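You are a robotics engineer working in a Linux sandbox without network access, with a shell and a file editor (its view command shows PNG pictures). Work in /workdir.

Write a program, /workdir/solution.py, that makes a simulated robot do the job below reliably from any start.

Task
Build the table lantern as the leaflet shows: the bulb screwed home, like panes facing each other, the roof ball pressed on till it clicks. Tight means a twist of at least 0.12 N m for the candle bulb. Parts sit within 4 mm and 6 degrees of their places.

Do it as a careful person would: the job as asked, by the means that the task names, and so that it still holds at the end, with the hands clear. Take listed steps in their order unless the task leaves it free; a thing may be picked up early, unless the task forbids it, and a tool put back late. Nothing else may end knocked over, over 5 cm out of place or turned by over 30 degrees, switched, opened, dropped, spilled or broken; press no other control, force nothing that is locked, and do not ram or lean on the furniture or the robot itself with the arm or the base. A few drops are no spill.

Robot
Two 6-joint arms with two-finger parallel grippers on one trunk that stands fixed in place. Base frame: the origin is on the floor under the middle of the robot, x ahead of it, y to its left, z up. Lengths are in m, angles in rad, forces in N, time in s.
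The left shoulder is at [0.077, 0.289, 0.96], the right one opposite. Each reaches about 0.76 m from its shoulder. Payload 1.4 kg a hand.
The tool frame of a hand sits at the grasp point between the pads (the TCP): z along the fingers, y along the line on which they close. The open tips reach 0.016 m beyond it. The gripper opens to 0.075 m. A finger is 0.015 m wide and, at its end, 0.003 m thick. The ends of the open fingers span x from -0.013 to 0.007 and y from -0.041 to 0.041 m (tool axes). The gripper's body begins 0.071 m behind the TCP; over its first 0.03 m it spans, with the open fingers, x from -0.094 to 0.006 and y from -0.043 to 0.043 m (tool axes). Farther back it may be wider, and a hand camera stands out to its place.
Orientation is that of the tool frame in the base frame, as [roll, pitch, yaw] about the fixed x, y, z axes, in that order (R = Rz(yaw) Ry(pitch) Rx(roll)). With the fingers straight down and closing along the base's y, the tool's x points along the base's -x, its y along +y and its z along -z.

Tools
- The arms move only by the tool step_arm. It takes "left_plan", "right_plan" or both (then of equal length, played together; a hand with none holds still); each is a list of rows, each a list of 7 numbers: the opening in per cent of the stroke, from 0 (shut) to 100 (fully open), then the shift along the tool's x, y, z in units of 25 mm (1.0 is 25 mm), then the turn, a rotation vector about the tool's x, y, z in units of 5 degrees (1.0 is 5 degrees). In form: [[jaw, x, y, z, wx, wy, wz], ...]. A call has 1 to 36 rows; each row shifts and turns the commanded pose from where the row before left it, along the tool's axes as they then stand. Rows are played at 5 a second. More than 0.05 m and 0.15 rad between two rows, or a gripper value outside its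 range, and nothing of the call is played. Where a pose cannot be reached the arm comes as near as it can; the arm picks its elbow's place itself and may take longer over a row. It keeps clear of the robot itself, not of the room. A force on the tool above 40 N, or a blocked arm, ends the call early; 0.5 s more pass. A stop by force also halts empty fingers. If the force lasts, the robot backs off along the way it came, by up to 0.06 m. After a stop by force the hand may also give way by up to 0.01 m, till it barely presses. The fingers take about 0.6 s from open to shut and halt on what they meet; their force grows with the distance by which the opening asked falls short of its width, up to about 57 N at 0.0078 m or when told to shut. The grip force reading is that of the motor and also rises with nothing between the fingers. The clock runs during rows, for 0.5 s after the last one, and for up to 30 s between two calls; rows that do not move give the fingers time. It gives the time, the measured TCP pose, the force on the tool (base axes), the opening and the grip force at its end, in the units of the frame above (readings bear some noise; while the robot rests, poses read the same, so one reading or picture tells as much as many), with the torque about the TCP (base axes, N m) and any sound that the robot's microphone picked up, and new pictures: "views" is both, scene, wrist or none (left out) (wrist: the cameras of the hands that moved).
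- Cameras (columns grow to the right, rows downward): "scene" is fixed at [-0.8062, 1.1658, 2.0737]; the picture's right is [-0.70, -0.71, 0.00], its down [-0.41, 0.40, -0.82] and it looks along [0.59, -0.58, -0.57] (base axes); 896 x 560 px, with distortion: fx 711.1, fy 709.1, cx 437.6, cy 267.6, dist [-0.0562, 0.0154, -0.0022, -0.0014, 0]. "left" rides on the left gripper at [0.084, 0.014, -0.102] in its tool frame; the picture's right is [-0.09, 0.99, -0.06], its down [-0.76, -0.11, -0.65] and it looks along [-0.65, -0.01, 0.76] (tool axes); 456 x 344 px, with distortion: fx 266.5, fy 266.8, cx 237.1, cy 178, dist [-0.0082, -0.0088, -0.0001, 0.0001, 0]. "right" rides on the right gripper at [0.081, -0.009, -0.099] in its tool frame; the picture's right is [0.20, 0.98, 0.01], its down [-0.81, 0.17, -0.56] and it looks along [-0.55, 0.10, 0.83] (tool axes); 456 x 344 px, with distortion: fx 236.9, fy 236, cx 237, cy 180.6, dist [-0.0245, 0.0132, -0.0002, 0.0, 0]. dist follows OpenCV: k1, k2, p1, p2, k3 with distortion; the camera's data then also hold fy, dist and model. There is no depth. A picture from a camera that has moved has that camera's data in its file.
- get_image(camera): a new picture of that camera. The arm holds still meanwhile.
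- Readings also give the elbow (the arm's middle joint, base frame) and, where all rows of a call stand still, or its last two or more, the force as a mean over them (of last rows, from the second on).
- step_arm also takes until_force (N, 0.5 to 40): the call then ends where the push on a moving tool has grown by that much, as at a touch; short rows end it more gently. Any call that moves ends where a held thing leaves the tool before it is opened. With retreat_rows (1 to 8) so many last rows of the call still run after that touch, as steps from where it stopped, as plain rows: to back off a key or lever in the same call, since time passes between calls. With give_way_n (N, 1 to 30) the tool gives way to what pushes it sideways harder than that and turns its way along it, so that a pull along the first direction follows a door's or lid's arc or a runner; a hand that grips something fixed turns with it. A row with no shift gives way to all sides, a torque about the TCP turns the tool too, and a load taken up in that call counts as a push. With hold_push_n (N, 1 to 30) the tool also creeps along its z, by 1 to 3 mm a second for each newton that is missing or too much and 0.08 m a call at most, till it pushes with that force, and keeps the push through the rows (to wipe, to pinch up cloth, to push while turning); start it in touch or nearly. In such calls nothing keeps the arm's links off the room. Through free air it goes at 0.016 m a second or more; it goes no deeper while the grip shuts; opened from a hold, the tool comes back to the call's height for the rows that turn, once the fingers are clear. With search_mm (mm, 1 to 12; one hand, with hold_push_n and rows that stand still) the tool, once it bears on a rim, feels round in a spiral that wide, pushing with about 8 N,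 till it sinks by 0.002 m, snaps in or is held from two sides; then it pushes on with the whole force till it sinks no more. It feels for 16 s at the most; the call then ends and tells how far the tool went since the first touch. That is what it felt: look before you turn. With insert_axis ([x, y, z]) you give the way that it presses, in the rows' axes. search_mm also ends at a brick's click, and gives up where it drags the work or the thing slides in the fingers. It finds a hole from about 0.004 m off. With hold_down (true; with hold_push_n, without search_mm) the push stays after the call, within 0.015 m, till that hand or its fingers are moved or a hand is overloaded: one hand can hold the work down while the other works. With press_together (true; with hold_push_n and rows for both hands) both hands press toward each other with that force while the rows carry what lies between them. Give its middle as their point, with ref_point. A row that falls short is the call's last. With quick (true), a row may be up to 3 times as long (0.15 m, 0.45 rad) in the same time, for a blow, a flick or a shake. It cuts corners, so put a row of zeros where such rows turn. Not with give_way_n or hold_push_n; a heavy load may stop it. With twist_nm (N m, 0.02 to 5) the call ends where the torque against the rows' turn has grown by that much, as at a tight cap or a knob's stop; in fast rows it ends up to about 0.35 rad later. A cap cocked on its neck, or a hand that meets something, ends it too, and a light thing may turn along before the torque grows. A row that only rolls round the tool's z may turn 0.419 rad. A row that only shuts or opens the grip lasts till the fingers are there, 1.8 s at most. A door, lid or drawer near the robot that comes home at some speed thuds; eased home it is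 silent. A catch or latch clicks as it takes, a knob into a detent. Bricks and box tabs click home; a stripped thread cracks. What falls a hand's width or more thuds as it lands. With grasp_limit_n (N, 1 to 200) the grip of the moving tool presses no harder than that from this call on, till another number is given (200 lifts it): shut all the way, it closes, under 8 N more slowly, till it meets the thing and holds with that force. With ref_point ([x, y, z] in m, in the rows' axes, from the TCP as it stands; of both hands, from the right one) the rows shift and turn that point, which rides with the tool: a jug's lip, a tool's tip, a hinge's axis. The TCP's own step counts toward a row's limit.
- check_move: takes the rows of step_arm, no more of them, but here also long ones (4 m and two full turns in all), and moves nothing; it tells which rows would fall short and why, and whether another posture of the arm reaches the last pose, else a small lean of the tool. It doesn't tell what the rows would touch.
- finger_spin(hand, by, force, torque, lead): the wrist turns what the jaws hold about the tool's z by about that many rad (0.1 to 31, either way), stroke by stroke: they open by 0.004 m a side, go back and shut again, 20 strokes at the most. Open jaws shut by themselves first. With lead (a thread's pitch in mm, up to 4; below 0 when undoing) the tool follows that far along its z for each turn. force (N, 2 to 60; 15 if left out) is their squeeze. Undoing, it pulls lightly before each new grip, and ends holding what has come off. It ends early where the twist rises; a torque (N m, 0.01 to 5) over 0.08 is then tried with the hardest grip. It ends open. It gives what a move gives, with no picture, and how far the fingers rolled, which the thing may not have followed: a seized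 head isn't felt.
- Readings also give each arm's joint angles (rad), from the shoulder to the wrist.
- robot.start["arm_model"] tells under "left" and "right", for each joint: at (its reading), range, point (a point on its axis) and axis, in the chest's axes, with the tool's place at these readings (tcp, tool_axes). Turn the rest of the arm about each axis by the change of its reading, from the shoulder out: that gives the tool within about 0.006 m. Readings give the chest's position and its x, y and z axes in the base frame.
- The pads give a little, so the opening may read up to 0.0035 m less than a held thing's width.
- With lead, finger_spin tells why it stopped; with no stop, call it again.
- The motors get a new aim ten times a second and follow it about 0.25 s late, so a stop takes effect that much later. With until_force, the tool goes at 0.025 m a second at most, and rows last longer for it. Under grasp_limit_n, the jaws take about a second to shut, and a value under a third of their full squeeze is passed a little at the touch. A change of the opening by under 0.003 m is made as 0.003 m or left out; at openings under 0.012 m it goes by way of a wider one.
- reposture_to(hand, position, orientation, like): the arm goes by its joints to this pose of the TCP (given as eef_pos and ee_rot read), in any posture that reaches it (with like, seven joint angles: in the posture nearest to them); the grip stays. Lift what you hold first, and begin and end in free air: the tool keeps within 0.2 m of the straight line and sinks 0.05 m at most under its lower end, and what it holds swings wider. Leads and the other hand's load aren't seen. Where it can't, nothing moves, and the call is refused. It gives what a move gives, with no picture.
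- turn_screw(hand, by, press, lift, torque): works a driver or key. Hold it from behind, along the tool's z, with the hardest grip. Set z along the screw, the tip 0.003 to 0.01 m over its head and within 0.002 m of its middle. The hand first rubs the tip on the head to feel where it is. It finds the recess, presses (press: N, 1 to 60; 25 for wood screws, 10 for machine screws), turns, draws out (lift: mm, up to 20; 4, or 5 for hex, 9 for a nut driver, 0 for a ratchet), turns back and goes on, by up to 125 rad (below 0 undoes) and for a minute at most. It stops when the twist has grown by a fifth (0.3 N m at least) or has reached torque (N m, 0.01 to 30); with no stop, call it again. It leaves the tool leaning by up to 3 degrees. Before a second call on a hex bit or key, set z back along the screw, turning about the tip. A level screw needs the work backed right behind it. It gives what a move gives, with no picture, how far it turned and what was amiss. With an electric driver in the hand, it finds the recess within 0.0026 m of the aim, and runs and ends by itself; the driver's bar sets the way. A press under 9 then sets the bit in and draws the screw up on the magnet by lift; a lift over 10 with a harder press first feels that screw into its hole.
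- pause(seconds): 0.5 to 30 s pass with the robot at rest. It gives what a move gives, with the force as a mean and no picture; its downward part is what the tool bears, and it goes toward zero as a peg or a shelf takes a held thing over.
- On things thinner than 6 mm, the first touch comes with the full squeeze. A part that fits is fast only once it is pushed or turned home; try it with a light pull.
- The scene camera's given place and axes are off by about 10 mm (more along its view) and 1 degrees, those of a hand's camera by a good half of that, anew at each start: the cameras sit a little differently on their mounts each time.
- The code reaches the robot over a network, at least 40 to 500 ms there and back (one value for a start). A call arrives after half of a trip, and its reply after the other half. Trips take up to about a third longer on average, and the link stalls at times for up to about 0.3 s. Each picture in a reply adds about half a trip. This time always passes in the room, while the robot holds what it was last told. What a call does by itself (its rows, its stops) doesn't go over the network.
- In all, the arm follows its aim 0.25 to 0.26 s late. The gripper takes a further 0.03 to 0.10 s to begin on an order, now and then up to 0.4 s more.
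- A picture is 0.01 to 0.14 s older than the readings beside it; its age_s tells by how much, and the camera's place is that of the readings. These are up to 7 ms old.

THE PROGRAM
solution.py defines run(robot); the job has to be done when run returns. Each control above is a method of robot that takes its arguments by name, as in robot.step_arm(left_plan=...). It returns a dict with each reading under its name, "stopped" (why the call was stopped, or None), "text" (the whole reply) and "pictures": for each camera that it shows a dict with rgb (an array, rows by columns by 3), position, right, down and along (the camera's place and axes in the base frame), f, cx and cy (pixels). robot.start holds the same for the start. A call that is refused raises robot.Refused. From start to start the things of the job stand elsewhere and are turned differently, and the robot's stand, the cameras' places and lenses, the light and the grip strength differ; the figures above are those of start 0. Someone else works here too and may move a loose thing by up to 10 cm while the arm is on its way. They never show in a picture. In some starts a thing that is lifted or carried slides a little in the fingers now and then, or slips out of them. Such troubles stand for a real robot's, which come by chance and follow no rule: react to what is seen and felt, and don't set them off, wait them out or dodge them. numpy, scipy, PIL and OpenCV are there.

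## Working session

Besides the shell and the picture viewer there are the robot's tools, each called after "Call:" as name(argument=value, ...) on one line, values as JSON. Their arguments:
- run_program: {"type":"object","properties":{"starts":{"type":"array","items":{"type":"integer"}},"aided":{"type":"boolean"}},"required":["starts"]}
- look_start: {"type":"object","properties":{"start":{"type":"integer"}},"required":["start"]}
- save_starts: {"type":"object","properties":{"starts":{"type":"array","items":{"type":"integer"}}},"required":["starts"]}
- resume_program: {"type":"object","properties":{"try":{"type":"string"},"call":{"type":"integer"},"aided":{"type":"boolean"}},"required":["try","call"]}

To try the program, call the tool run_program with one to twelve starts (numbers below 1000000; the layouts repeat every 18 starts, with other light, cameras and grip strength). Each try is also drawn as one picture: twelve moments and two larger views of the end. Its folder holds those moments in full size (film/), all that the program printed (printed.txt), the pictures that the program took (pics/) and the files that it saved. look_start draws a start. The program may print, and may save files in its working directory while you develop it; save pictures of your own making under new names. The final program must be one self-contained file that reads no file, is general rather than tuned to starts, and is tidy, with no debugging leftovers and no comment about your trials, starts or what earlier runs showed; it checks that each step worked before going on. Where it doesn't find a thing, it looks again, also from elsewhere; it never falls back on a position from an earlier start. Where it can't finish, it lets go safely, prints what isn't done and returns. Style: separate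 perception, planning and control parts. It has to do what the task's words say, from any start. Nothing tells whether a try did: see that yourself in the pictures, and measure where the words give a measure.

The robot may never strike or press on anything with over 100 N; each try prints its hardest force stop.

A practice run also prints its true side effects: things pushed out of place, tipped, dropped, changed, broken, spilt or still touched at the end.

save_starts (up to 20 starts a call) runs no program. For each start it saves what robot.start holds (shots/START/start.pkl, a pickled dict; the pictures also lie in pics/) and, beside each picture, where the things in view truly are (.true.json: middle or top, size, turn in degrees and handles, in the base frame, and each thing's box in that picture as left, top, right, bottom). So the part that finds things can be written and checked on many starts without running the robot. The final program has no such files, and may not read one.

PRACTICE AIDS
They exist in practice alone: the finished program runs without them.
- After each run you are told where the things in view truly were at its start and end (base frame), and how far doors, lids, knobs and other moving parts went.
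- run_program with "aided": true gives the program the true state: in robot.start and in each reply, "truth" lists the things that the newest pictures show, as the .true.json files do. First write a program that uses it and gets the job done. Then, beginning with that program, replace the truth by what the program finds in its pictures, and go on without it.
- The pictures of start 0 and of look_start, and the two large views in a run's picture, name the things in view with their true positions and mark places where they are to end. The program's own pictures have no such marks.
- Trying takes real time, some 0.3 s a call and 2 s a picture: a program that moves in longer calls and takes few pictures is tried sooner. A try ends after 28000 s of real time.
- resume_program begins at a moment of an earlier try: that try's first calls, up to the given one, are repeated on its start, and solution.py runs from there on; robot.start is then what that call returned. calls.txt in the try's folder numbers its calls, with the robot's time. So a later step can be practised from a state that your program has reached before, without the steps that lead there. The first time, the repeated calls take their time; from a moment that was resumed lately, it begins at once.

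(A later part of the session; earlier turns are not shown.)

Call:
run_program(starts=[36,38,40,41,42,44,45,46,48,50,51,53], aided=true)

```text
start 36: the program ran to its end; ended at 1639 s after 647 calls; force stops 0; side effects: none; picture: runs/030_start36/film.png
truly, at the start (base frame, m): lantern plinth middle [0.515, 0.046, 0.767], turned -87.0 degrees; grooved post middle [0.29, 0.185, 0.814], turned -82.0 degrees; grooved post middle [0.335, 0.191, 0.814], turned 8.0 degrees; grooved post middle [0.381, 0.198, 0.814], turned -172.0 degrees; grooved post middle [0.426, 0.205, 0.814], turned -82.0 degrees; lantern pane middle [0.414, -0.176, 0.799], turned -82.0 degrees; lantern pane middle [0.459, -0.169, 0.799], turned -82.0 degrees; lantern pane middle [0.499, -0.163, 0.799], turned -82.0 degrees; lantern pane middle [0.533, -0.158, 0.799], turned -82.0 degrees; top frame middle [0.337, -0.049, 0.745], turned -75.0 degrees; copper roof middle [0.332, -0.208, 0.768], turned -73.0 degrees; candle bulb middle [0.23, 0.176, 0.788], turned 98.0 degrees; roof ball middle [0.544, -0.073, 0.748], turned -45.0 degrees; black neck sleeve middle [0.447, -0.311, 0.746], turned -115.0 degrees; glazed ball middle [0.481, -0.382, 0.761], turned -35.0 degrees; brass foot cup middle [0.466, -0.509, 0.745], turned -66.0 degrees
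truly, at the end (base frame, m): lantern plinth middle [0.318, 0.018, 0.767], turned -84.0 degrees; grooved post middle [0.372, -0.027, 0.822], turned -84.0 degrees; grooved post middle [0.263, 0.063, 0.822], turned 95.0 degrees; grooved post middle [0.273, -0.037, 0.822], turned -174.0 degrees; lantern pane middle [0.322, -0.031, 0.825], turned -174.0 degrees; lantern pane middle [0.269, 0.013, 0.825], turned -85.0 degrees; top frame middle [0.317, 0.018, 0.887], turned 6.0 degrees; copper roof middle [0.317, 0.017, 0.916], turned -84.0 degrees; roof ball middle [0.317, 0.017, 0.952], turned 140.0 degrees; glazed ball middle [0.481, -0.382, 0.761], turned -35.0 degrees; black neck sleeve middle [0.447, -0.311, 0.746], turned -115.0 degrees; brass foot cup middle [0.466, -0.509, 0.745], turned -66.0 degrees; brass-footed lampholder middle [0.582, -0.503, 0.76], turned 94.0 degrees; bulb packet middle [0.523, 0.606, 0.756], turned -8.0 degrees; maple barrel middle [0.561, -0.621, 0.751], turned -74.0 degrees; white spares box lid flap middle [0.488, 0.685, 0.74], turned to 0.0 degrees (shut 90.0, open 0.0)
truly, parts that move: white spares box lid flap turns from 90 (shut) to 0 (open) degrees: 0 at the start, 0 to 0 on the way, 0 at the end
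amber pane 2: the pane does not sit where it should
The lantern is built.

start 38: the program ran to its end; ended at 1622 s after 654 calls; force stops 0; side effects: none; picture: runs/030_start38/film.png
truly, at the start (base frame, m): lantern plinth middle [0.577, -0.071, 0.763], turned -132.0 degrees; grooved post middle [0.429, 0.093, 0.812], turned -97.0 degrees; grooved post middle [0.477, 0.087, 0.812], turned -7.0 degrees; grooved post middle [0.524, 0.081, 0.812], turned 173.0 degrees; grooved post middle [0.572, 0.075, 0.812], turned -97.0 degrees; lantern pane middle [0.575, -0.303, 0.796], turned -97.0 degrees; lantern pane middle [0.498, -0.294, 0.796], turned -97.0 degrees; lantern pane middle [0.539, -0.299, 0.796], turned -97.0 degrees; lantern pane middle [0.45, -0.288, 0.796], turned -97.0 degrees; top frame middle [0.363, -0.071, 0.739], turned -93.0 degrees; copper roof middle [0.359, -0.271, 0.764], turned -101.0 degrees; candle bulb middle [0.367, 0.101, 0.785], turned 83.0 degrees; roof ball middle [0.487, 0.206, 0.743], turned -121.0 degrees
truly, at the end (base frame, m): lantern plinth middle [0.374, -0.057, 0.763], turned -98.0 degrees; grooved post middle [0.418, -0.116, 0.82], turned -98.0 degrees; grooved post middle [0.33, 0.002, 0.82], turned 82.0 degrees; grooved post middle [0.315, -0.102, 0.82], turned 172.0 degrees; lantern pane middle [0.367, -0.108, 0.823], turned 172.0 degrees; lantern pane middle [0.323, -0.05, 0.823], turned -98.0 degrees; top frame middle [0.373, -0.057, 0.888], turned 173.0 degrees; copper roof middle [0.373, -0.056, 0.918], turned -97.0 degrees; roof ball middle [0.373, -0.056, 0.955], turned 76.0 degrees; glazed ball middle [0.468, -0.505, 0.756], turned -125.0 degrees; black neck sleeve middle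 [0.542, -0.439, 0.74], turned -139.0 degrees; brass foot cup middle [0.424, -0.619, 0.738], turned -129.0 degrees; linen shade middle [0.634, -0.523, 0.779], turned -40.0 degrees; brass-footed lampholder middle [0.582, -0.636, 0.755], turned 43.0 degrees
setting the plinth within reach: the plinth does not sit where it should
The lantern is built.

start 40: the program ran to its end; ended at 1730 s after 672 calls; force stops 0; side effects: none; picture: runs/030_start40/film.png
truly, at the start (base frame, m): lantern plinth middle [0.528, 0.042, 0.769], turned -56.0 degrees; grooved post middle [0.329, 0.145, 0.819], turned -85.0 degrees; grooved post middle [0.378, 0.15, 0.819], turned 5.0 degrees; grooved post middle [0.428, 0.155, 0.819], turned -175.0 degrees; grooved post middle [0.477, 0.159, 0.819], turned -85.0 degrees; lantern pane middle [0.481, -0.217, 0.803], turned 95.0 degrees; lantern pane middle [0.524, -0.213, 0.803], turned -85.0 degrees; lantern pane middle [0.431, -0.222, 0.803], turned 95.0 degrees; lantern pane middle [0.561, -0.209, 0.803], turned -85.0 degrees; top frame middle [0.306, 0.013, 0.744], turned -87.0 degrees; copper roof middle [0.325, -0.171, 0.77], turned -93.0 degrees; candle bulb middle [0.264, 0.139, 0.791], turned 95.0 degrees; roof ball middle [0.614, -0.252, 0.748], turned -112.0 degrees; glazed ball middle [0.463, -0.466, 0.761], turned -120.0 degrees; black neck sleeve middle [0.452, -0.339, 0.745], turned -106.0 degrees; brass foot cup middle [0.482, -0.578, 0.743], turned -78.0 degrees
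truly, at the end (base frame, m): lantern plinth middle [0.316, 0.005, 0.769], turned -84.0 degrees; grooved post middle [0.364, 0.065, 0.827], turned 6.0 degrees; grooved post middle [0.257, 0.053, 0.827], turned 96.0 degrees; lantern pane middle [0.31, 0.059, 0.831], turned 6.0 degrees; top frame middle [0.317, 0.005, 0.898], turned 96.0 degrees; copper roof middle [0.317, 0.004, 0.93], turned -84.0 degrees; roof ball middle [0.614, -0.252, 0.748], turned -111.0 degrees; glazed ball middle [0.463, -0.466, 0.761], turned -120.0 degrees; black neck sleeve middle [0.452, -0.339, 0.745], turned -106.0 degrees; brass foot cup middle [0.482, -0.578, 0.743], turned -78.0 degrees; bulb packet middle [0.596, 0.524, 0.755], turned 51.0 degrees; brass-footed lampholder middle [0.585, -0.573, 0.76], turned 133.0 degrees; maple barrel middle [0.482, -0.657, 0.751], turned -31.0 degrees; white spares box right lid wing middle [0.431, 0.701, 0.739], turned to 0.0 degrees (shut 90.0, open 0.0); white spares box lid flap middle [0.557, 0.635, 0.739], turned to 0.0 degrees (shut 90.0, open 0.0); linen shade middle [0.701, -0.385, 0.785], turned -43.0 degrees
truly, parts that move: white spares box right lid wing turns from 90 (shut) to 0 (open) degrees: 0 at the start, 0 to 0 on the way, 0 at the end; white spares box lid flap turns from 90 (shut) to 0 (open) degrees: 0 at the start, 0 to 0 on the way, 0 at the end
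amber pane 2: the pane does not go all the way down
amber pane 2: the pane does not sit where it should
pressing the roof ball on: neither arm can bring the ball to its place
pressing the roof ball on: neither arm can bring the ball to its place
pressing the roof ball on: neither arm can bring the ball to its place
pressing the roof ball on: neither arm can bring the ball to its place
pressing the roof ball on: neither arm can bring the ball to its place
pressing the roof ball on: neither arm can bring the ball to its place
pressing the roof ball on: neither arm can bring the ball to its place
pressing the roof ball on: neither arm can bring the ball to its place
pressing the roof ball on: neither arm can bring the ball to its place
pressing the roof ball on: neither arm can bring the ball to its place
Not done: pressing the roof ball on

start 41: the program ran to its end; ended at 1658 s after 652 calls; force stops 0; side effects: none; picture: runs/030_start41/film.png
truly, at the start (base frame, m): lantern plinth middle [0.459, -0.104, 0.774], turned -99.0 degrees; grooved post middle [0.349, 0.066, 0.819], turned -101.0 degrees; grooved post middle [0.393, 0.058, 0.819], turned -11.0 degrees; grooved post middle [0.437, 0.049, 0.819], turned 169.0 degrees; grooved post middle [0.481, 0.04, 0.819], turned -101.0 degrees; lantern pane middle [0.344, -0.315, 0.805], turned -101.0 degrees; lantern pane middle [0.459, -0.338, 0.805], turned 79.0 degrees; lantern pane middle [0.388, -0.324, 0.805], turned -101.0 degrees; lantern pane middle [0.426, -0.331, 0.805], turned 79.0 degrees; top frame middle [0.272, -0.063, 0.752], turned -103.0 degrees; copper roof middle [0.236, -0.284, 0.775], turned -111.0 degrees; candle bulb middle [0.292, 0.078, 0.794], turned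 79.0 degrees; roof ball middle [0.564, -0.161, 0.755], turned 45.0 degrees; black neck sleeve middle [0.317, -0.496, 0.753], turned -130.0 degrees; glazed ball middle [0.378, -0.53, 0.767], turned -149.0 degrees; brass foot cup middle [0.299, -0.658, 0.752], turned -100.0 degrees
truly, at the end (base frame, m): lantern plinth middle [0.326, -0.074, 0.774], turned -100.0 degrees; grooved post middle [0.365, -0.13, 0.827], turned -100.0 degrees; grooved post middle [0.287, -0.017, 0.827], turned 80.0 degrees; grooved post middle [0.27, -0.113, 0.827], turned 170.0 degrees; top frame middle [0.326, -0.073, 0.891], turned 80.0 degrees; copper roof middle [0.325, -0.073, 0.919], turned -101.0 degrees; roof ball middle [0.325, -0.073, 0.954], turned 137.0 degrees; black neck sleeve middle [0.317, -0.496, 0.753], turned -130.0 degrees; glazed ball middle [0.378, -0.53, 0.767], turned -149.0 degrees; brass-footed lampholder middle [0.379, -0.632, 0.767], turned 70.0 degrees; brass foot cup middle [0.299, -0.658, 0.752], turned -100.0 degrees; linen shade middle [0.56, -0.597, 0.79], turned -104.0 degrees; bulb packet middle [0.642, 0.354, 0.764], turned -63.0 degrees; white spares box right lid wing middle [0.602, 0.57, 0.747], turned to 0.0 degrees (shut 90.0, open 0.0)
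truly, parts that move: white spares box right lid wing turns from 90 (shut) to 0 (open) degrees: 0 at the start, 0 to 0 on the way, 0 at the end
The lantern is built.

start 42: the program ran to its end; ended at 1681 s after 681 calls; force stops 0; side effects: none; picture: runs/030_start42/film.png
truly, at the start (base frame, m): lantern plinth middle [0.549, 0.097, 0.763], turned -77.0 degrees; grooved post middle [0.33, 0.203, 0.813], turned -82.0 degrees; grooved post middle [0.379, 0.21, 0.813], turned 8.0 degrees; grooved post middle [0.428, 0.217, 0.813], turned -172.0 degrees; grooved post middle [0.477, 0.225, 0.813], turned -82.0 degrees; lantern pane middle [0.58, -0.139, 0.797], turned -82.0 degrees; lantern pane middle [0.544, -0.145, 0.797], turned -82.0 degrees; lantern pane middle [0.501, -0.151, 0.797], turned -82.0 degrees; lantern pane middle [0.452, -0.158, 0.797], turned -82.0 degrees; top frame middle [0.348, 0.087, 0.738], turned -73.0 degrees; copper roof middle [0.319, -0.153, 0.764], turned 94.0 degrees; candle bulb middle [0.266, 0.193, 0.785], turned 98.0 degrees; roof ball middle [0.617, -0.038, 0.742], turned 37.0 degrees; glazed ball middle [0.488, -0.416, 0.755], turned -126.0 degrees; brass foot cup middle [0.534, -0.514, 0.738], turned -83.0 degrees; black neck sleeve middle [0.526, -0.282, 0.739], turned -27.0 degrees
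truly, at the end (base frame, m): lantern plinth middle [0.327, 0.048, 0.763], turned -82.0 degrees; grooved post middle [0.372, 0.108, 0.821], turned 8.0 degrees; grooved post middle [0.281, -0.013, 0.821], turned -172.0 degrees; lantern pane middle [0.334, -0.005, 0.825], turned -172.0 degrees; top frame middle [0.327, 0.047, 0.892], turned -172.0 degrees; copper roof middle [0.327, 0.047, 0.923], turned 98.0 degrees; roof ball middle [0.327, 0.047, 0.961], turned -176.0 degrees; glazed ball middle [0.488, -0.416, 0.755], turned -126.0 degrees; black neck sleeve middle [0.526, -0.282, 0.739], turned -27.0 degrees; brass foot cup middle [0.534, -0.514, 0.738], turned -83.0 degrees; bulb packet middle [0.532, 0.579, 0.751], turned 63.0 degrees; maple barrel middle [0.561, -0.604, 0.747], turned -97.0 degrees; brass-footed lampholder middle [0.66, -0.434, 0.753], turned 83.0 degrees
setting the plinth within reach: the frame is no longer where it was
The lantern is built.

start 44: the program ran to its end; ended at 1463 s after 574 calls; force stops 0; side effects: none; picture: runs/030_start44/film.png
truly, at the start (base frame, m): lantern plinth middle [0.507, -0.242, 0.77], turned -54.0 degrees; grooved post middle [0.32, -0.135, 0.82], turned -76.0 degrees; grooved post middle [0.367, -0.123, 0.82], turned 14.0 degrees; grooved post middle [0.415, -0.112, 0.82], turned -166.0 degrees; grooved post middle [0.462, -0.1, 0.82], turned -76.0 degrees; lantern pane middle [0.474, -0.483, 0.804], turned -76.0 degrees; lantern pane middle [0.562, -0.462, 0.804], turned -76.0 degrees; lantern pane middle [0.521, -0.472, 0.804], turned -76.0 degrees; lantern pane middle [0.598, -0.453, 0.804], turned -76.0 degrees; top frame middle [0.326, -0.275, 0.746], turned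 -73.0 degrees; copper roof middle [0.347, -0.457, 0.771], turned 15.0 degrees; candle bulb middle [0.258, -0.149, 0.792], turned 104.0 degrees; roof ball middle [0.628, -0.172, 0.749], turned 40.0 degrees; bulb packet middle [0.492, 0.266, 0.758], turned 28.0 degrees
truly, at the end (base frame, m): lantern plinth middle [0.375, -0.261, 0.77], turned -68.0 degrees; grooved post middle [0.346, -0.33, 0.828], turned -158.0 degrees; grooved post middle [0.306, -0.231, 0.828], turned 112.0 degrees; grooved post middle [0.444, -0.29, 0.828], turned -68.0 degrees; lantern pane middle [0.395, -0.31, 0.831], turned 22.0 degrees; lantern pane middle [0.326, -0.28, 0.831], turned -68.0 degrees; top frame middle [0.375, -0.26, 0.897], turned -68.0 degrees; copper roof middle [0.375, -0.259, 0.928], turned 23.0 degrees; roof ball middle [0.375, -0.259, 0.966], turned -87.0 degrees; white spares box right back ear middle [0.311, 0.513, 0.741], turned to 0.0 degrees (shut 90.0, open 0.0); white spares box lid middle [0.457, 0.461, 0.741], turned to 0.0 degrees (shut 90.0, open 0.0); white spares box lid flap middle [0.476, 0.382, 0.741], turned to 0.0 degrees (shut 90.0, open 0.0); white spares box back wall middle [0.437, 0.543, 0.741], turned to -0.0 degrees (shut 90.0, open 0.0); bulb packet middle [0.492, 0.266, 0.758], turned 28.0 degrees; white spares box right side middle [0.289, 0.6, 0.741], turned to 0.0 degrees (shut 90.0, open 0.0); white spares box middle [0.416, 0.631, 0.741], turned -166.0 degrees
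truly, parts that move: white spares box lid flap turns from 90 (shut) to 0 (open) degrees: 0 at the start, 0 to 0 on the way, 0 at the end; white spares box right lid wing turns from 90 (shut) to 0 (open) degrees: 0 at the start, 0 to 0 on the way, 0 at the end; white spares box lid turns from 90 (shut) to 0 (open) degrees: 0 at the start, 0 to 0 on the way, 0 at the end; white spares box right back ear turns from 90 (shut) to 0 (open) degrees: 0 at the start, 0 to 0 on the way, 0 at the end; white spares box back wall turns from 90 (shut) to 0 (open) degrees: -0 at the start, -0 to -0 on the way, -0 at the end; white spares box right side turns from 90 (shut) to 0 (open) degrees: 0 at the start, 0 to 0 on the way, 0 at the end
The lantern is built.

start 45: the program ran to its end; ended at 1824 s after 728 calls; force stops 0; side effects: none; picture: runs/030_start45/film.png
truly, at the start (base frame, m): lantern plinth middle [0.577, -0.008, 0.767], turned -122.0 degrees; grooved post middle [0.548, 0.227, 0.819], turned -137.0 degrees; grooved post middle [0.583, 0.19, 0.819], turned -47.0 degrees; grooved post middle [0.618, 0.153, 0.819], turned 133.0 degrees; grooved post middle [0.653, 0.116, 0.819], turned -137.0 degrees; lantern pane middle [0.322, -0.079, 0.802], turned -137.0 degrees; lantern pane middle [0.383, -0.144, 0.802], turned -137.0 degrees; lantern pane middle [0.352, -0.111, 0.802], turned -137.0 degrees; lantern pane middle [0.414, -0.176, 0.802], turned -137.0 degrees; top frame middle [0.46, 0.161, 0.742], turned -132.0 degrees; copper roof middle [0.249, -0.008, 0.768], turned -143.0 degrees; candle bulb middle [0.502, 0.276, 0.79], turned 43.0 degrees; roof ball middle [0.49, -0.154, 0.745], turned -129.0 degrees; black neck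 sleeve middle [0.254, -0.283, 0.742], turned -145.0 degrees; glazed ball middle [0.202, -0.32, 0.758], turned -161.0 degrees; linen shade middle [0.349, -0.425, 0.78], turned 176.0 degrees
truly, at the end (base frame, m): lantern plinth middle [0.407, 0.095, 0.767], turned -83.0 degrees; grooved post middle [0.455, 0.157, 0.827], turned 7.0 degrees; grooved post middle [0.345, 0.143, 0.827], turned 98.0 degrees; grooved post middle [0.469, 0.047, 0.827], turned -82.0 degrees; lantern pane middle [0.399, 0.149, 0.831], turned -173.0 degrees; lantern pane middle [0.462, 0.102, 0.831], turned -83.0 degrees; top frame middle [0.407, 0.095, 0.9], turned -172.0 degrees; copper roof middle [0.406, 0.096, 0.932], turned 98.0 degrees; roof ball middle [0.406, 0.096, 0.972], turned -129.0 degrees; linen shade middle [0.349, -0.425, 0.78], turned 176.0 degrees; brass-footed lampholder middle [0.199, -0.409, 0.755], turned -9.0 degrees; glazed ball middle [0.202, -0.32, 0.758], turned -161.0 degrees; black neck sleeve middle [0.254, -0.283, 0.742], turned -145.0 degrees; leaflet middle [0.327, -0.724, 0.868], turned -137.0 degrees; round lamp foot middle [0.115, -0.566, 0.826], turned -174.0 degrees
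setting the plinth within reach: the right arm was stopped on its way: stopped in row 10 (right hand): the held thing left the tool; the commanded pose is now the measured one
setting the plinth within reach: the plinth slipped out of the fingers
The lantern is built.

start 46: the program ran to its end; ended at 1698 s after 656 calls; force stops 0; side effects: none; picture: runs/030_start46/film.png
truly, at the start (base frame, m): lantern plinth middle [0.566, -0.036, 0.759], turned -17.0 degrees; grooved post middle [0.561, 0.203, 0.806], turned -136.0 degrees; grooved post middle [0.593, 0.17, 0.806], turned -46.0 degrees; grooved post middle [0.626, 0.137, 0.806], turned 134.0 degrees; grooved post middle [0.658, 0.104, 0.806], turned -136.0 degrees; lantern pane middle [0.402, -0.17, 0.791], turned 44.0 degrees; lantern pane middle [0.373, -0.141, 0.791], turned -136.0 degrees; lantern pane middle [0.426, -0.195, 0.791], turned 44.0 degrees; lantern pane middle [0.341, -0.108, 0.791], turned -136.0 degrees; top frame middle [0.468, 0.127, 0.736], turned -40.0 degrees; copper roof middle [0.254, -0.03, 0.76], turned -137.0 degrees; candle bulb middle [0.518, 0.247, 0.78], turned 44.0 degrees; roof ball middle [0.49, -0.354, 0.74], turned -105.0 degrees; black neck sleeve middle [0.321, -0.273, 0.737], turned -170.0 degrees; glazed ball middle [0.168, -0.292, 0.751], turned -83.0 degrees; linen shade middle [0.348, -0.394, 0.776], turned -176.0 degrees
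truly, at the end (base frame, m): lantern plinth middle [0.409, 0.071, 0.759], turned -83.0 degrees; grooved post middle [0.452, 0.127, 0.814], turned 7.0 degrees; grooved post middle [0.352, 0.114, 0.814], turned 98.0 degrees; grooved post middle [0.465, 0.027, 0.814], turned -83.0 degrees; lantern pane middle [0.458, 0.078, 0.817], turned 97.0 degrees; lantern pane middle [0.403, 0.121, 0.817], turned 8.0 degrees; top frame middle [0.408, 0.071, 0.88], turned 7.0 degrees; copper roof middle [0.408, 0.07, 0.91], turned -173.0 degrees; roof ball middle [0.408, 0.07, 0.946], turned 176.0 degrees; linen shade middle [0.348, -0.394, 0.776], turned -176.0 degrees; brass-footed lampholder middle [0.233, -0.422, 0.753], turned 45.0 degrees; black neck sleeve middle [0.321, -0.273, 0.737], turned -170.0 degrees; leaflet middle [0.349, -0.715, 0.863], turned -131.0 degrees; round lamp foot middle [0.137, -0.567, 0.832], turned -146.0 degrees
The lantern is built.

start 48: the program ran to its end; ended at 1728 s after 659 calls; force stops 0; side effects: none; picture: runs/030_start48/film.png
truly, at the start (base frame, m): lantern plinth middle [0.536, -0.225, 0.762], turned 126.0 degrees; grooved post middle [0.583, 0.059, 0.81], turned -149.0 degrees; grooved post middle [0.607, 0.018, 0.81], turned -59.0 degrees; grooved post middle [0.632, -0.023, 0.81], turned 121.0 degrees; grooved post middle [0.656, -0.064, 0.81], turned -149.0 degrees; lantern pane middle [0.32, -0.233, 0.795], turned 31.0 degrees; lantern pane middle [0.36, -0.3, 0.795], turned 31.0 degrees; lantern pane middle [0.296, -0.192, 0.795], turned 31.0 degrees; lantern pane middle [0.342, -0.269, 0.795], turned 31.0 degrees; top frame middle [0.398, -0.041, 0.738], turned -36.0 degrees; copper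 roof middle [0.222, -0.104, 0.763], turned -149.0 degrees; candle bulb middle [0.551, 0.112, 0.784], turned 31.0 degrees; roof ball middle [0.439, -0.31, 0.742], turned -84.0 degrees; black neck sleeve middle [0.219, -0.336, 0.739], turned -122.0 degrees; glazed ball middle [0.12, -0.382, 0.754], turned -152.0 degrees; linen shade middle [0.194, -0.515, 0.779], turned -131.0 degrees
truly, at the end (base frame, m): lantern plinth middle [0.403, -0.052, 0.762], turned 167.0 degrees; grooved post middle [0.442, -0.114, 0.818], turned -104.0 degrees; grooved post middle [0.465, -0.014, 0.818], turned -13.0 degrees; grooved post middle [0.365, 0.01, 0.818], turned 77.0 degrees; lantern pane middle [0.415, -0.001, 0.822], turned -13.0 degrees; top frame middle [0.404, -0.052, 0.886], turned 167.0 degrees; copper roof middle [0.405, -0.051, 0.917], turned 77.0 degrees; roof ball middle [0.405, -0.051, 0.954], turned -162.0 degrees; linen shade middle [0.194, -0.515, 0.779], turned -131.0 degrees; black neck sleeve middle [0.219, -0.336, 0.739], turned -122.0 degrees; glazed ball middle [0.12, -0.382, 0.754], turned -152.0 degrees; leaflet middle [0.723, -0.349, 0.865], turned -146.0 degrees
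setting the plinth within reach: the frame is no longer where it was
The lantern is built.

start 50: the program ran to its end; ended at 3830 s after 1480 calls; force stops 0; side effects: none; picture: runs/030_start50/film.png
truly, at the start (base frame, m): lantern plinth middle [0.504, 0.065, 0.773], turned -158.0 degrees; grooved post middle [0.34, 0.168, 0.821], turned -88.0 degrees; grooved post middle [0.387, 0.17, 0.821], turned 2.0 degrees; grooved post middle [0.434, 0.172, 0.821], turned -178.0 degrees; grooved post middle [0.481, 0.174, 0.821], turned -88.0 degrees; lantern pane middle [0.553, -0.198, 0.805], turned 92.0 degrees; lantern pane middle [0.512, -0.2, 0.805], turned -88.0 degrees; lantern pane middle [0.47, -0.202, 0.805], turned -88.0 degrees; lantern pane middle [0.424, -0.204, 0.805], turned 92.0 degrees; top frame middle [0.319, 0.049, 0.75], turned -87.0 degrees; copper roof middle [0.331, -0.2, 0.774], turned -75.0 degrees; candle bulb middle [0.278, 0.166, 0.794], turned 92.0 degrees; roof ball middle [0.576, -0.092, 0.753], turned -43.0 degrees; glazed ball middle [0.435, -0.416, 0.764], turned -74.0 degrees; black neck sleeve middle [0.518, -0.359, 0.75], turned -38.0 degrees; brass-footed lampholder middle [0.549, -0.498, 0.765], turned 57.0 degrees
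truly, at the end (base frame, m): copper roof middle [0.328, -0.027, 0.925], turned -90.0 degrees; roof ball middle [0.328, -0.027, 0.962], turned -86.0 degrees; glazed ball middle [0.435, -0.416, 0.764], turned -74.0 degrees; black neck sleeve middle [0.518, -0.359, 0.75], turned -38.0 degrees; brass-footed lampholder middle [0.549, -0.498, 0.765], turned 57.0 degrees; brass foot cup middle [0.538, -0.569, 0.75], turned -50.0 degrees; linen shade middle [0.654, -0.454, 0.788], turned -145.0 degrees; maple barrel middle [0.512, -0.639, 0.756], turned -117.0 degrees
truly, parts that move: white spares box right lid wing turns from 90 (shut) to 0 (open) degrees: 0 at the start, 0 to 0 on the way, 0 at the end
setting the plinth within reach: the right arm was stopped on its way: stopped in row 7 (right hand): the held thing left the tool; the commanded pose is now the measured one
setting the plinth within reach: the frame slipped out of the fingers
amber pane 2: the pane does not go all the way down
amber pane 2: the pane does not sit where it should
green pane 1: the pane does not go in
green pane 1: the pane does not go in
green pane 1: the pane does not go in
green pane 1: the pane does not go in
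green pane 1: the pane does not go in
green pane 1: the pane does not go in
green pane 1: the pane does not go in
green pane 1: the pane does not go in
green pane 1: the pane does not go in
green pane 2: the pane does not go in
green pane 2: the pane does not go in
green pane 2: the pane does not go in
green pane 2: the pane does not go in
The lantern is built.

start 51: the program ran to its end; ended at 1448 s after 563 calls; force stops 0; side effects: none; picture: runs/030_start51/film.png
truly, at the start (base frame, m): lantern plinth middle [0.51, -0.034, 0.772], turned 160.0 degrees; grooved post middle [0.325, 0.136, 0.825], turned -88.0 degrees; grooved post middle [0.376, 0.138, 0.825], turned 2.0 degrees; grooved post middle [0.428, 0.14, 0.825], turned -178.0 degrees; grooved post middle [0.479, 0.142, 0.825], turned -88.0 degrees; lantern pane middle [0.406, -0.236, 0.808], turned -88.0 degrees; lantern pane middle [0.502, -0.232, 0.808], turned -88.0 degrees; lantern pane middle [0.457, -0.234, 0.808], turned -88.0 degrees; lantern pane middle [0.541, -0.23, 0.808], turned -88.0 degrees; top frame middle [0.302, 0.001, 0.747], turned -175.0 degrees; copper roof middle [0.299, -0.202, 0.773], turned 24.0 degrees; candle bulb middle [0.257, 0.133, 0.796], turned 92.0 degrees; roof ball middle [0.615, -0.183, 0.751], turned -37.0 degrees; glazed ball middle [0.42, -0.48, 0.762], turned -39.0 degrees; brass foot cup middle [0.458, -0.559, 0.746], turned -63.0 degrees; black neck sleeve middle [0.505, -0.424, 0.748], turned -128.0 degrees
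truly, at the end (base frame, m): lantern plinth middle [0.3, -0.019, 0.772], turned 179.0 degrees; grooved post middle [0.357, 0.036, 0.834], turned -1.0 degrees; grooved post middle [0.245, 0.038, 0.834], turned 89.0 degrees; grooved post middle [0.243, -0.074, 0.834], turned 179.0 degrees; lantern pane middle [0.301, 0.037, 0.837], turned 179.0 degrees; lantern pane middle [0.245, -0.018, 0.837], turned -91.0 degrees; top frame middle [0.3, -0.019, 0.907], turned -1.0 degrees; copper roof middle [0.3, -0.019, 0.94], turned -1.0 degrees; roof ball middle [0.3, -0.019, 0.98], turned -92.0 degrees; glazed ball middle [0.42, -0.48, 0.762], turned -39.0 degrees; black neck sleeve middle [0.505, -0.424, 0.748], turned -128.0 degrees; brass foot cup middle [0.458, -0.559, 0.746], turned -63.0 degrees; bulb packet middle [0.534, 0.531, 0.758], turned -28.0 degrees; brass-footed lampholder middle [0.569, -0.514, 0.76], turned 75.0 degrees; maple barrel middle [0.519, -0.629, 0.754], turned -35.0 degrees; linen shade middle [0.67, -0.395, 0.788], turned -64.0 degrees
truly, parts that move: white spares box right lid wing turns from 90 (shut) to 0 (open) degrees: 0 at the start, 0 to 0 on the way, 0 at the end; white spares box lid flap turns from 90 (shut) to 0 (open) degrees: 0 at the start, 0 to 0 on the way, 0 at the end
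The lantern is built.

start 53: the program ran to its end; ended at 1412 s after 544 calls; force stops 0; side effects: none; picture: runs/030_start53/film.png
truly, at the start (base frame, m): lantern plinth middle [0.58, 0.072, 0.763], turned 149.0 degrees; grooved post middle [0.553, 0.278, 0.814], turned -126.0 degrees; grooved post middle [0.593, 0.249, 0.814], turned -36.0 degrees; grooved post middle [0.633, 0.22, 0.814], turned 144.0 degrees; grooved post middle [0.673, 0.191, 0.814], turned -126.0 degrees; lantern pane middle [0.427, -0.094, 0.797], turned 54.0 degrees; lantern pane middle [0.387, -0.065, 0.797], turned 54.0 degrees; lantern pane middle [0.493, -0.141, 0.797], turned 54.0 degrees; lantern pane middle [0.463, -0.119, 0.797], turned 54.0 degrees; top frame middle [0.454, 0.191, 0.739], turned -128.0 degrees; copper roof middle [0.332, 0.026, 0.764], turned -146.0 degrees; candle bulb middle [0.5, 0.317, 0.786], turned 54.0 degrees; roof ball middle [0.456, -0.216, 0.742], turned -37.0 degrees; brass-footed lampholder middle [0.299, -0.389, 0.751], turned 71.0 degrees; brass foot cup middle [0.223, -0.358, 0.738], turned -110.0 degrees; linen shade middle [0.445, -0.446, 0.778], turned -104.0 degrees
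truly, at the end (base frame, m): lantern plinth middle [0.448, 0.166, 0.763], turned 128.0 degrees; grooved post middle [0.44, 0.091, 0.822], turned -142.0 degrees; grooved post middle [0.457, 0.242, 0.822], turned 39.0 degrees; grooved post middle [0.373, 0.175, 0.822], turned 128.0 degrees; grooved post middle [0.524, 0.158, 0.822], turned -52.0 degrees; lantern pane middle [0.491, 0.2, 0.825], turned 128.0 degrees; lantern pane middle [0.407, 0.133, 0.825], turned 127.0 degrees; lantern pane middle [0.483, 0.124, 0.825], turned 38.0 degrees; lantern pane middle [0.445, -0.005, 0.763], turned 43.0 degrees; top frame middle [0.545, 0.022, 0.739], turned 39.0 degrees; copper roof middle [0.332, 0.026, 0.764], turned -146.0 degrees; candle bulb middle [0.448, 0.166, 0.821], turned 143.0 degrees; roof ball middle [0.456, -0.216, 0.742], turned -37.0 degrees; linen shade middle [0.445, -0.446, 0.778], turned -104.0 degrees; brass-footed lampholder middle [0.299, -0.389, 0.751], turned 71.0 degrees; glazed ball middle [0.332, -0.289, 0.754], turned -148.0 degrees
green pane 2: the right arm was stopped on its way: stopped in row 12 (right hand): the held thing left the tool; the commanded pose is now the measured one
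green pane 2: the pane slipped out of the fingers
green pane 2: neither arm can bring the pane to its place
green pane 2: neither arm can bring the pane to its place
green pane 2: neither arm can bring the pane to its place
green pane 2: neither arm can bring the pane to its place
green pane 2: neither arm can bring the pane to its place
green pane 2: neither arm can bring the pane to its place
green pane 2: neither arm can bring the pane to its place
green pane 2: neither arm can bring the pane to its place
Not done: green pane 2, the top frame, the roof, pressing the roof ball on
```

```bash
cd /workdir && ls && wc -l src/* && python dev/sum.py 030 40 53 50
```

```text
dev
pics
runs
shots
solution.py
src
src_028
src_029
start0
   201 src/00_geometry.py
   251 src/10_shapes.py
   438 src/20_perception.py
   357 src/25_search.py
   541 src/30_planning.py
   157 src/40_control.py
   402 src/45_handling.py
   171 src/50_job.py
  2518 total
start40 |0@0 |1@23 frR30 >pl plL20 >ta frR35 >ta |2@90 buL0 >plx1 buL1 |3@175 poL7 >plx1 |4@209 poL7 >plx1 |5@242 poL7 >plx2 |6@280 poL15 >plx1 |7@315 paR23 >plx1 |8@349 paR30 >plx1 {382: pane does not go all way down} >plx2 {408: pane does not sit where it should} paL28 >plx4 |9@455 paR30 >plx1 |10@488 paR15 >plx1 |11@523 frR29 >plx1 |12@557 roR20 >plx1 |13@588 LOST:ball@592 {598: neither arm can bring ball to its place} {606: neither arm can bring ball to its place} {614: neither arm can bring ball to its place} {622: neither arm can bring ball to its place} {630: neither arm can bring ball to its place} {638: neither arm can bring ball to its place} {646: neither arm can bring ball to its place} {654: neither arm can bring ball to its place} {662: neither arm can bring ball to its place} {670: neither arm can bring ball to its place}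 |14@670 END@672
start50 |0@0 |1@23 frR30 >pl <36: stopped in row 7 (right hand): the held thing left the tool; the comma> {36: right arm was stopped on its way: stopped in} {37: frame slipped out of fingers} LOST:frame@42 frR25 >pl plL19 >ta frL24 >ta |2@120 buL1 >plx1 buR1 |3@220 poL14 >plx1 |4@255 poL6 >plx1 |5@292 poL6 >plx1 |6@328 poL22 >plx1 |7@363 paR23 >plx3 |8@406 paR23 >plx1 {440: pane does not go all way down} >plx1 {461: pane does not sit where it should} paL23 >plx1 |9@496 paR15 >pl {553: pane does not go in} >pl {597: pane does not go in} >pax1 paR23 >pl {673: pane does not go in} >pl {715: pane does not go in} >pl {757: pane does not go in} >pax1 paR23 >pl {830: pane does not go in} >pl {872: pane does not go in} >pl {914: pane does not go in} >pax1 paR22 >pl {988: pane does not go in} >plx9 |10@1040 paR23 >pl {1096: pane does not go in} >pl {1140: pane does not go in} >pax1 paR23 >pl {1216: pane does not go in} >pl {1261: pane does not go in} >plx6 |11@1304 frL35 >plx1 |12@1336 roR20 >plx1 |13@1367 LOST:ball@1371 baR24 >ta LOST:ball@1409 baR22 >rox3 baR5 <1474: heard: snap> |14@1478 END@1480
start53 |0@0 |1@23 frL30 >pl plL30 >ta frL30 >ta |2@91 buL0 >plx1 buL1 |3@187 poL15 >plx3 |4@229 poL22 >plx1 |5@261 poL30 >plx2 poL1 |6@311 poL45 >pox1 poL14 >plx2 |7@382 paL16 >plx1 |8@418 paR8 >pax1 paL31 >plx1 |9@484 paR44 >plx1 |10@515 paR52 >pl <533: stopped in row 12 (right hand): the held thing left the tool; the comm> {533: right arm was stopped on its way: stopped in} {534: pane slipped out of fingers} LOST:pane@537 {542: neither arm can bring pane to its place} {542: neither arm can bring pane to its place} {542: neither arm can bring pane to its place} {542: neither arm can bring pane to its place} {542: neither arm can bring pane to its place} {542: neither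 arm can bring pane to its place} {542: neither arm can bring pane to its place} {542: neither arm can bring pane to its place} |14@542 END@544
```

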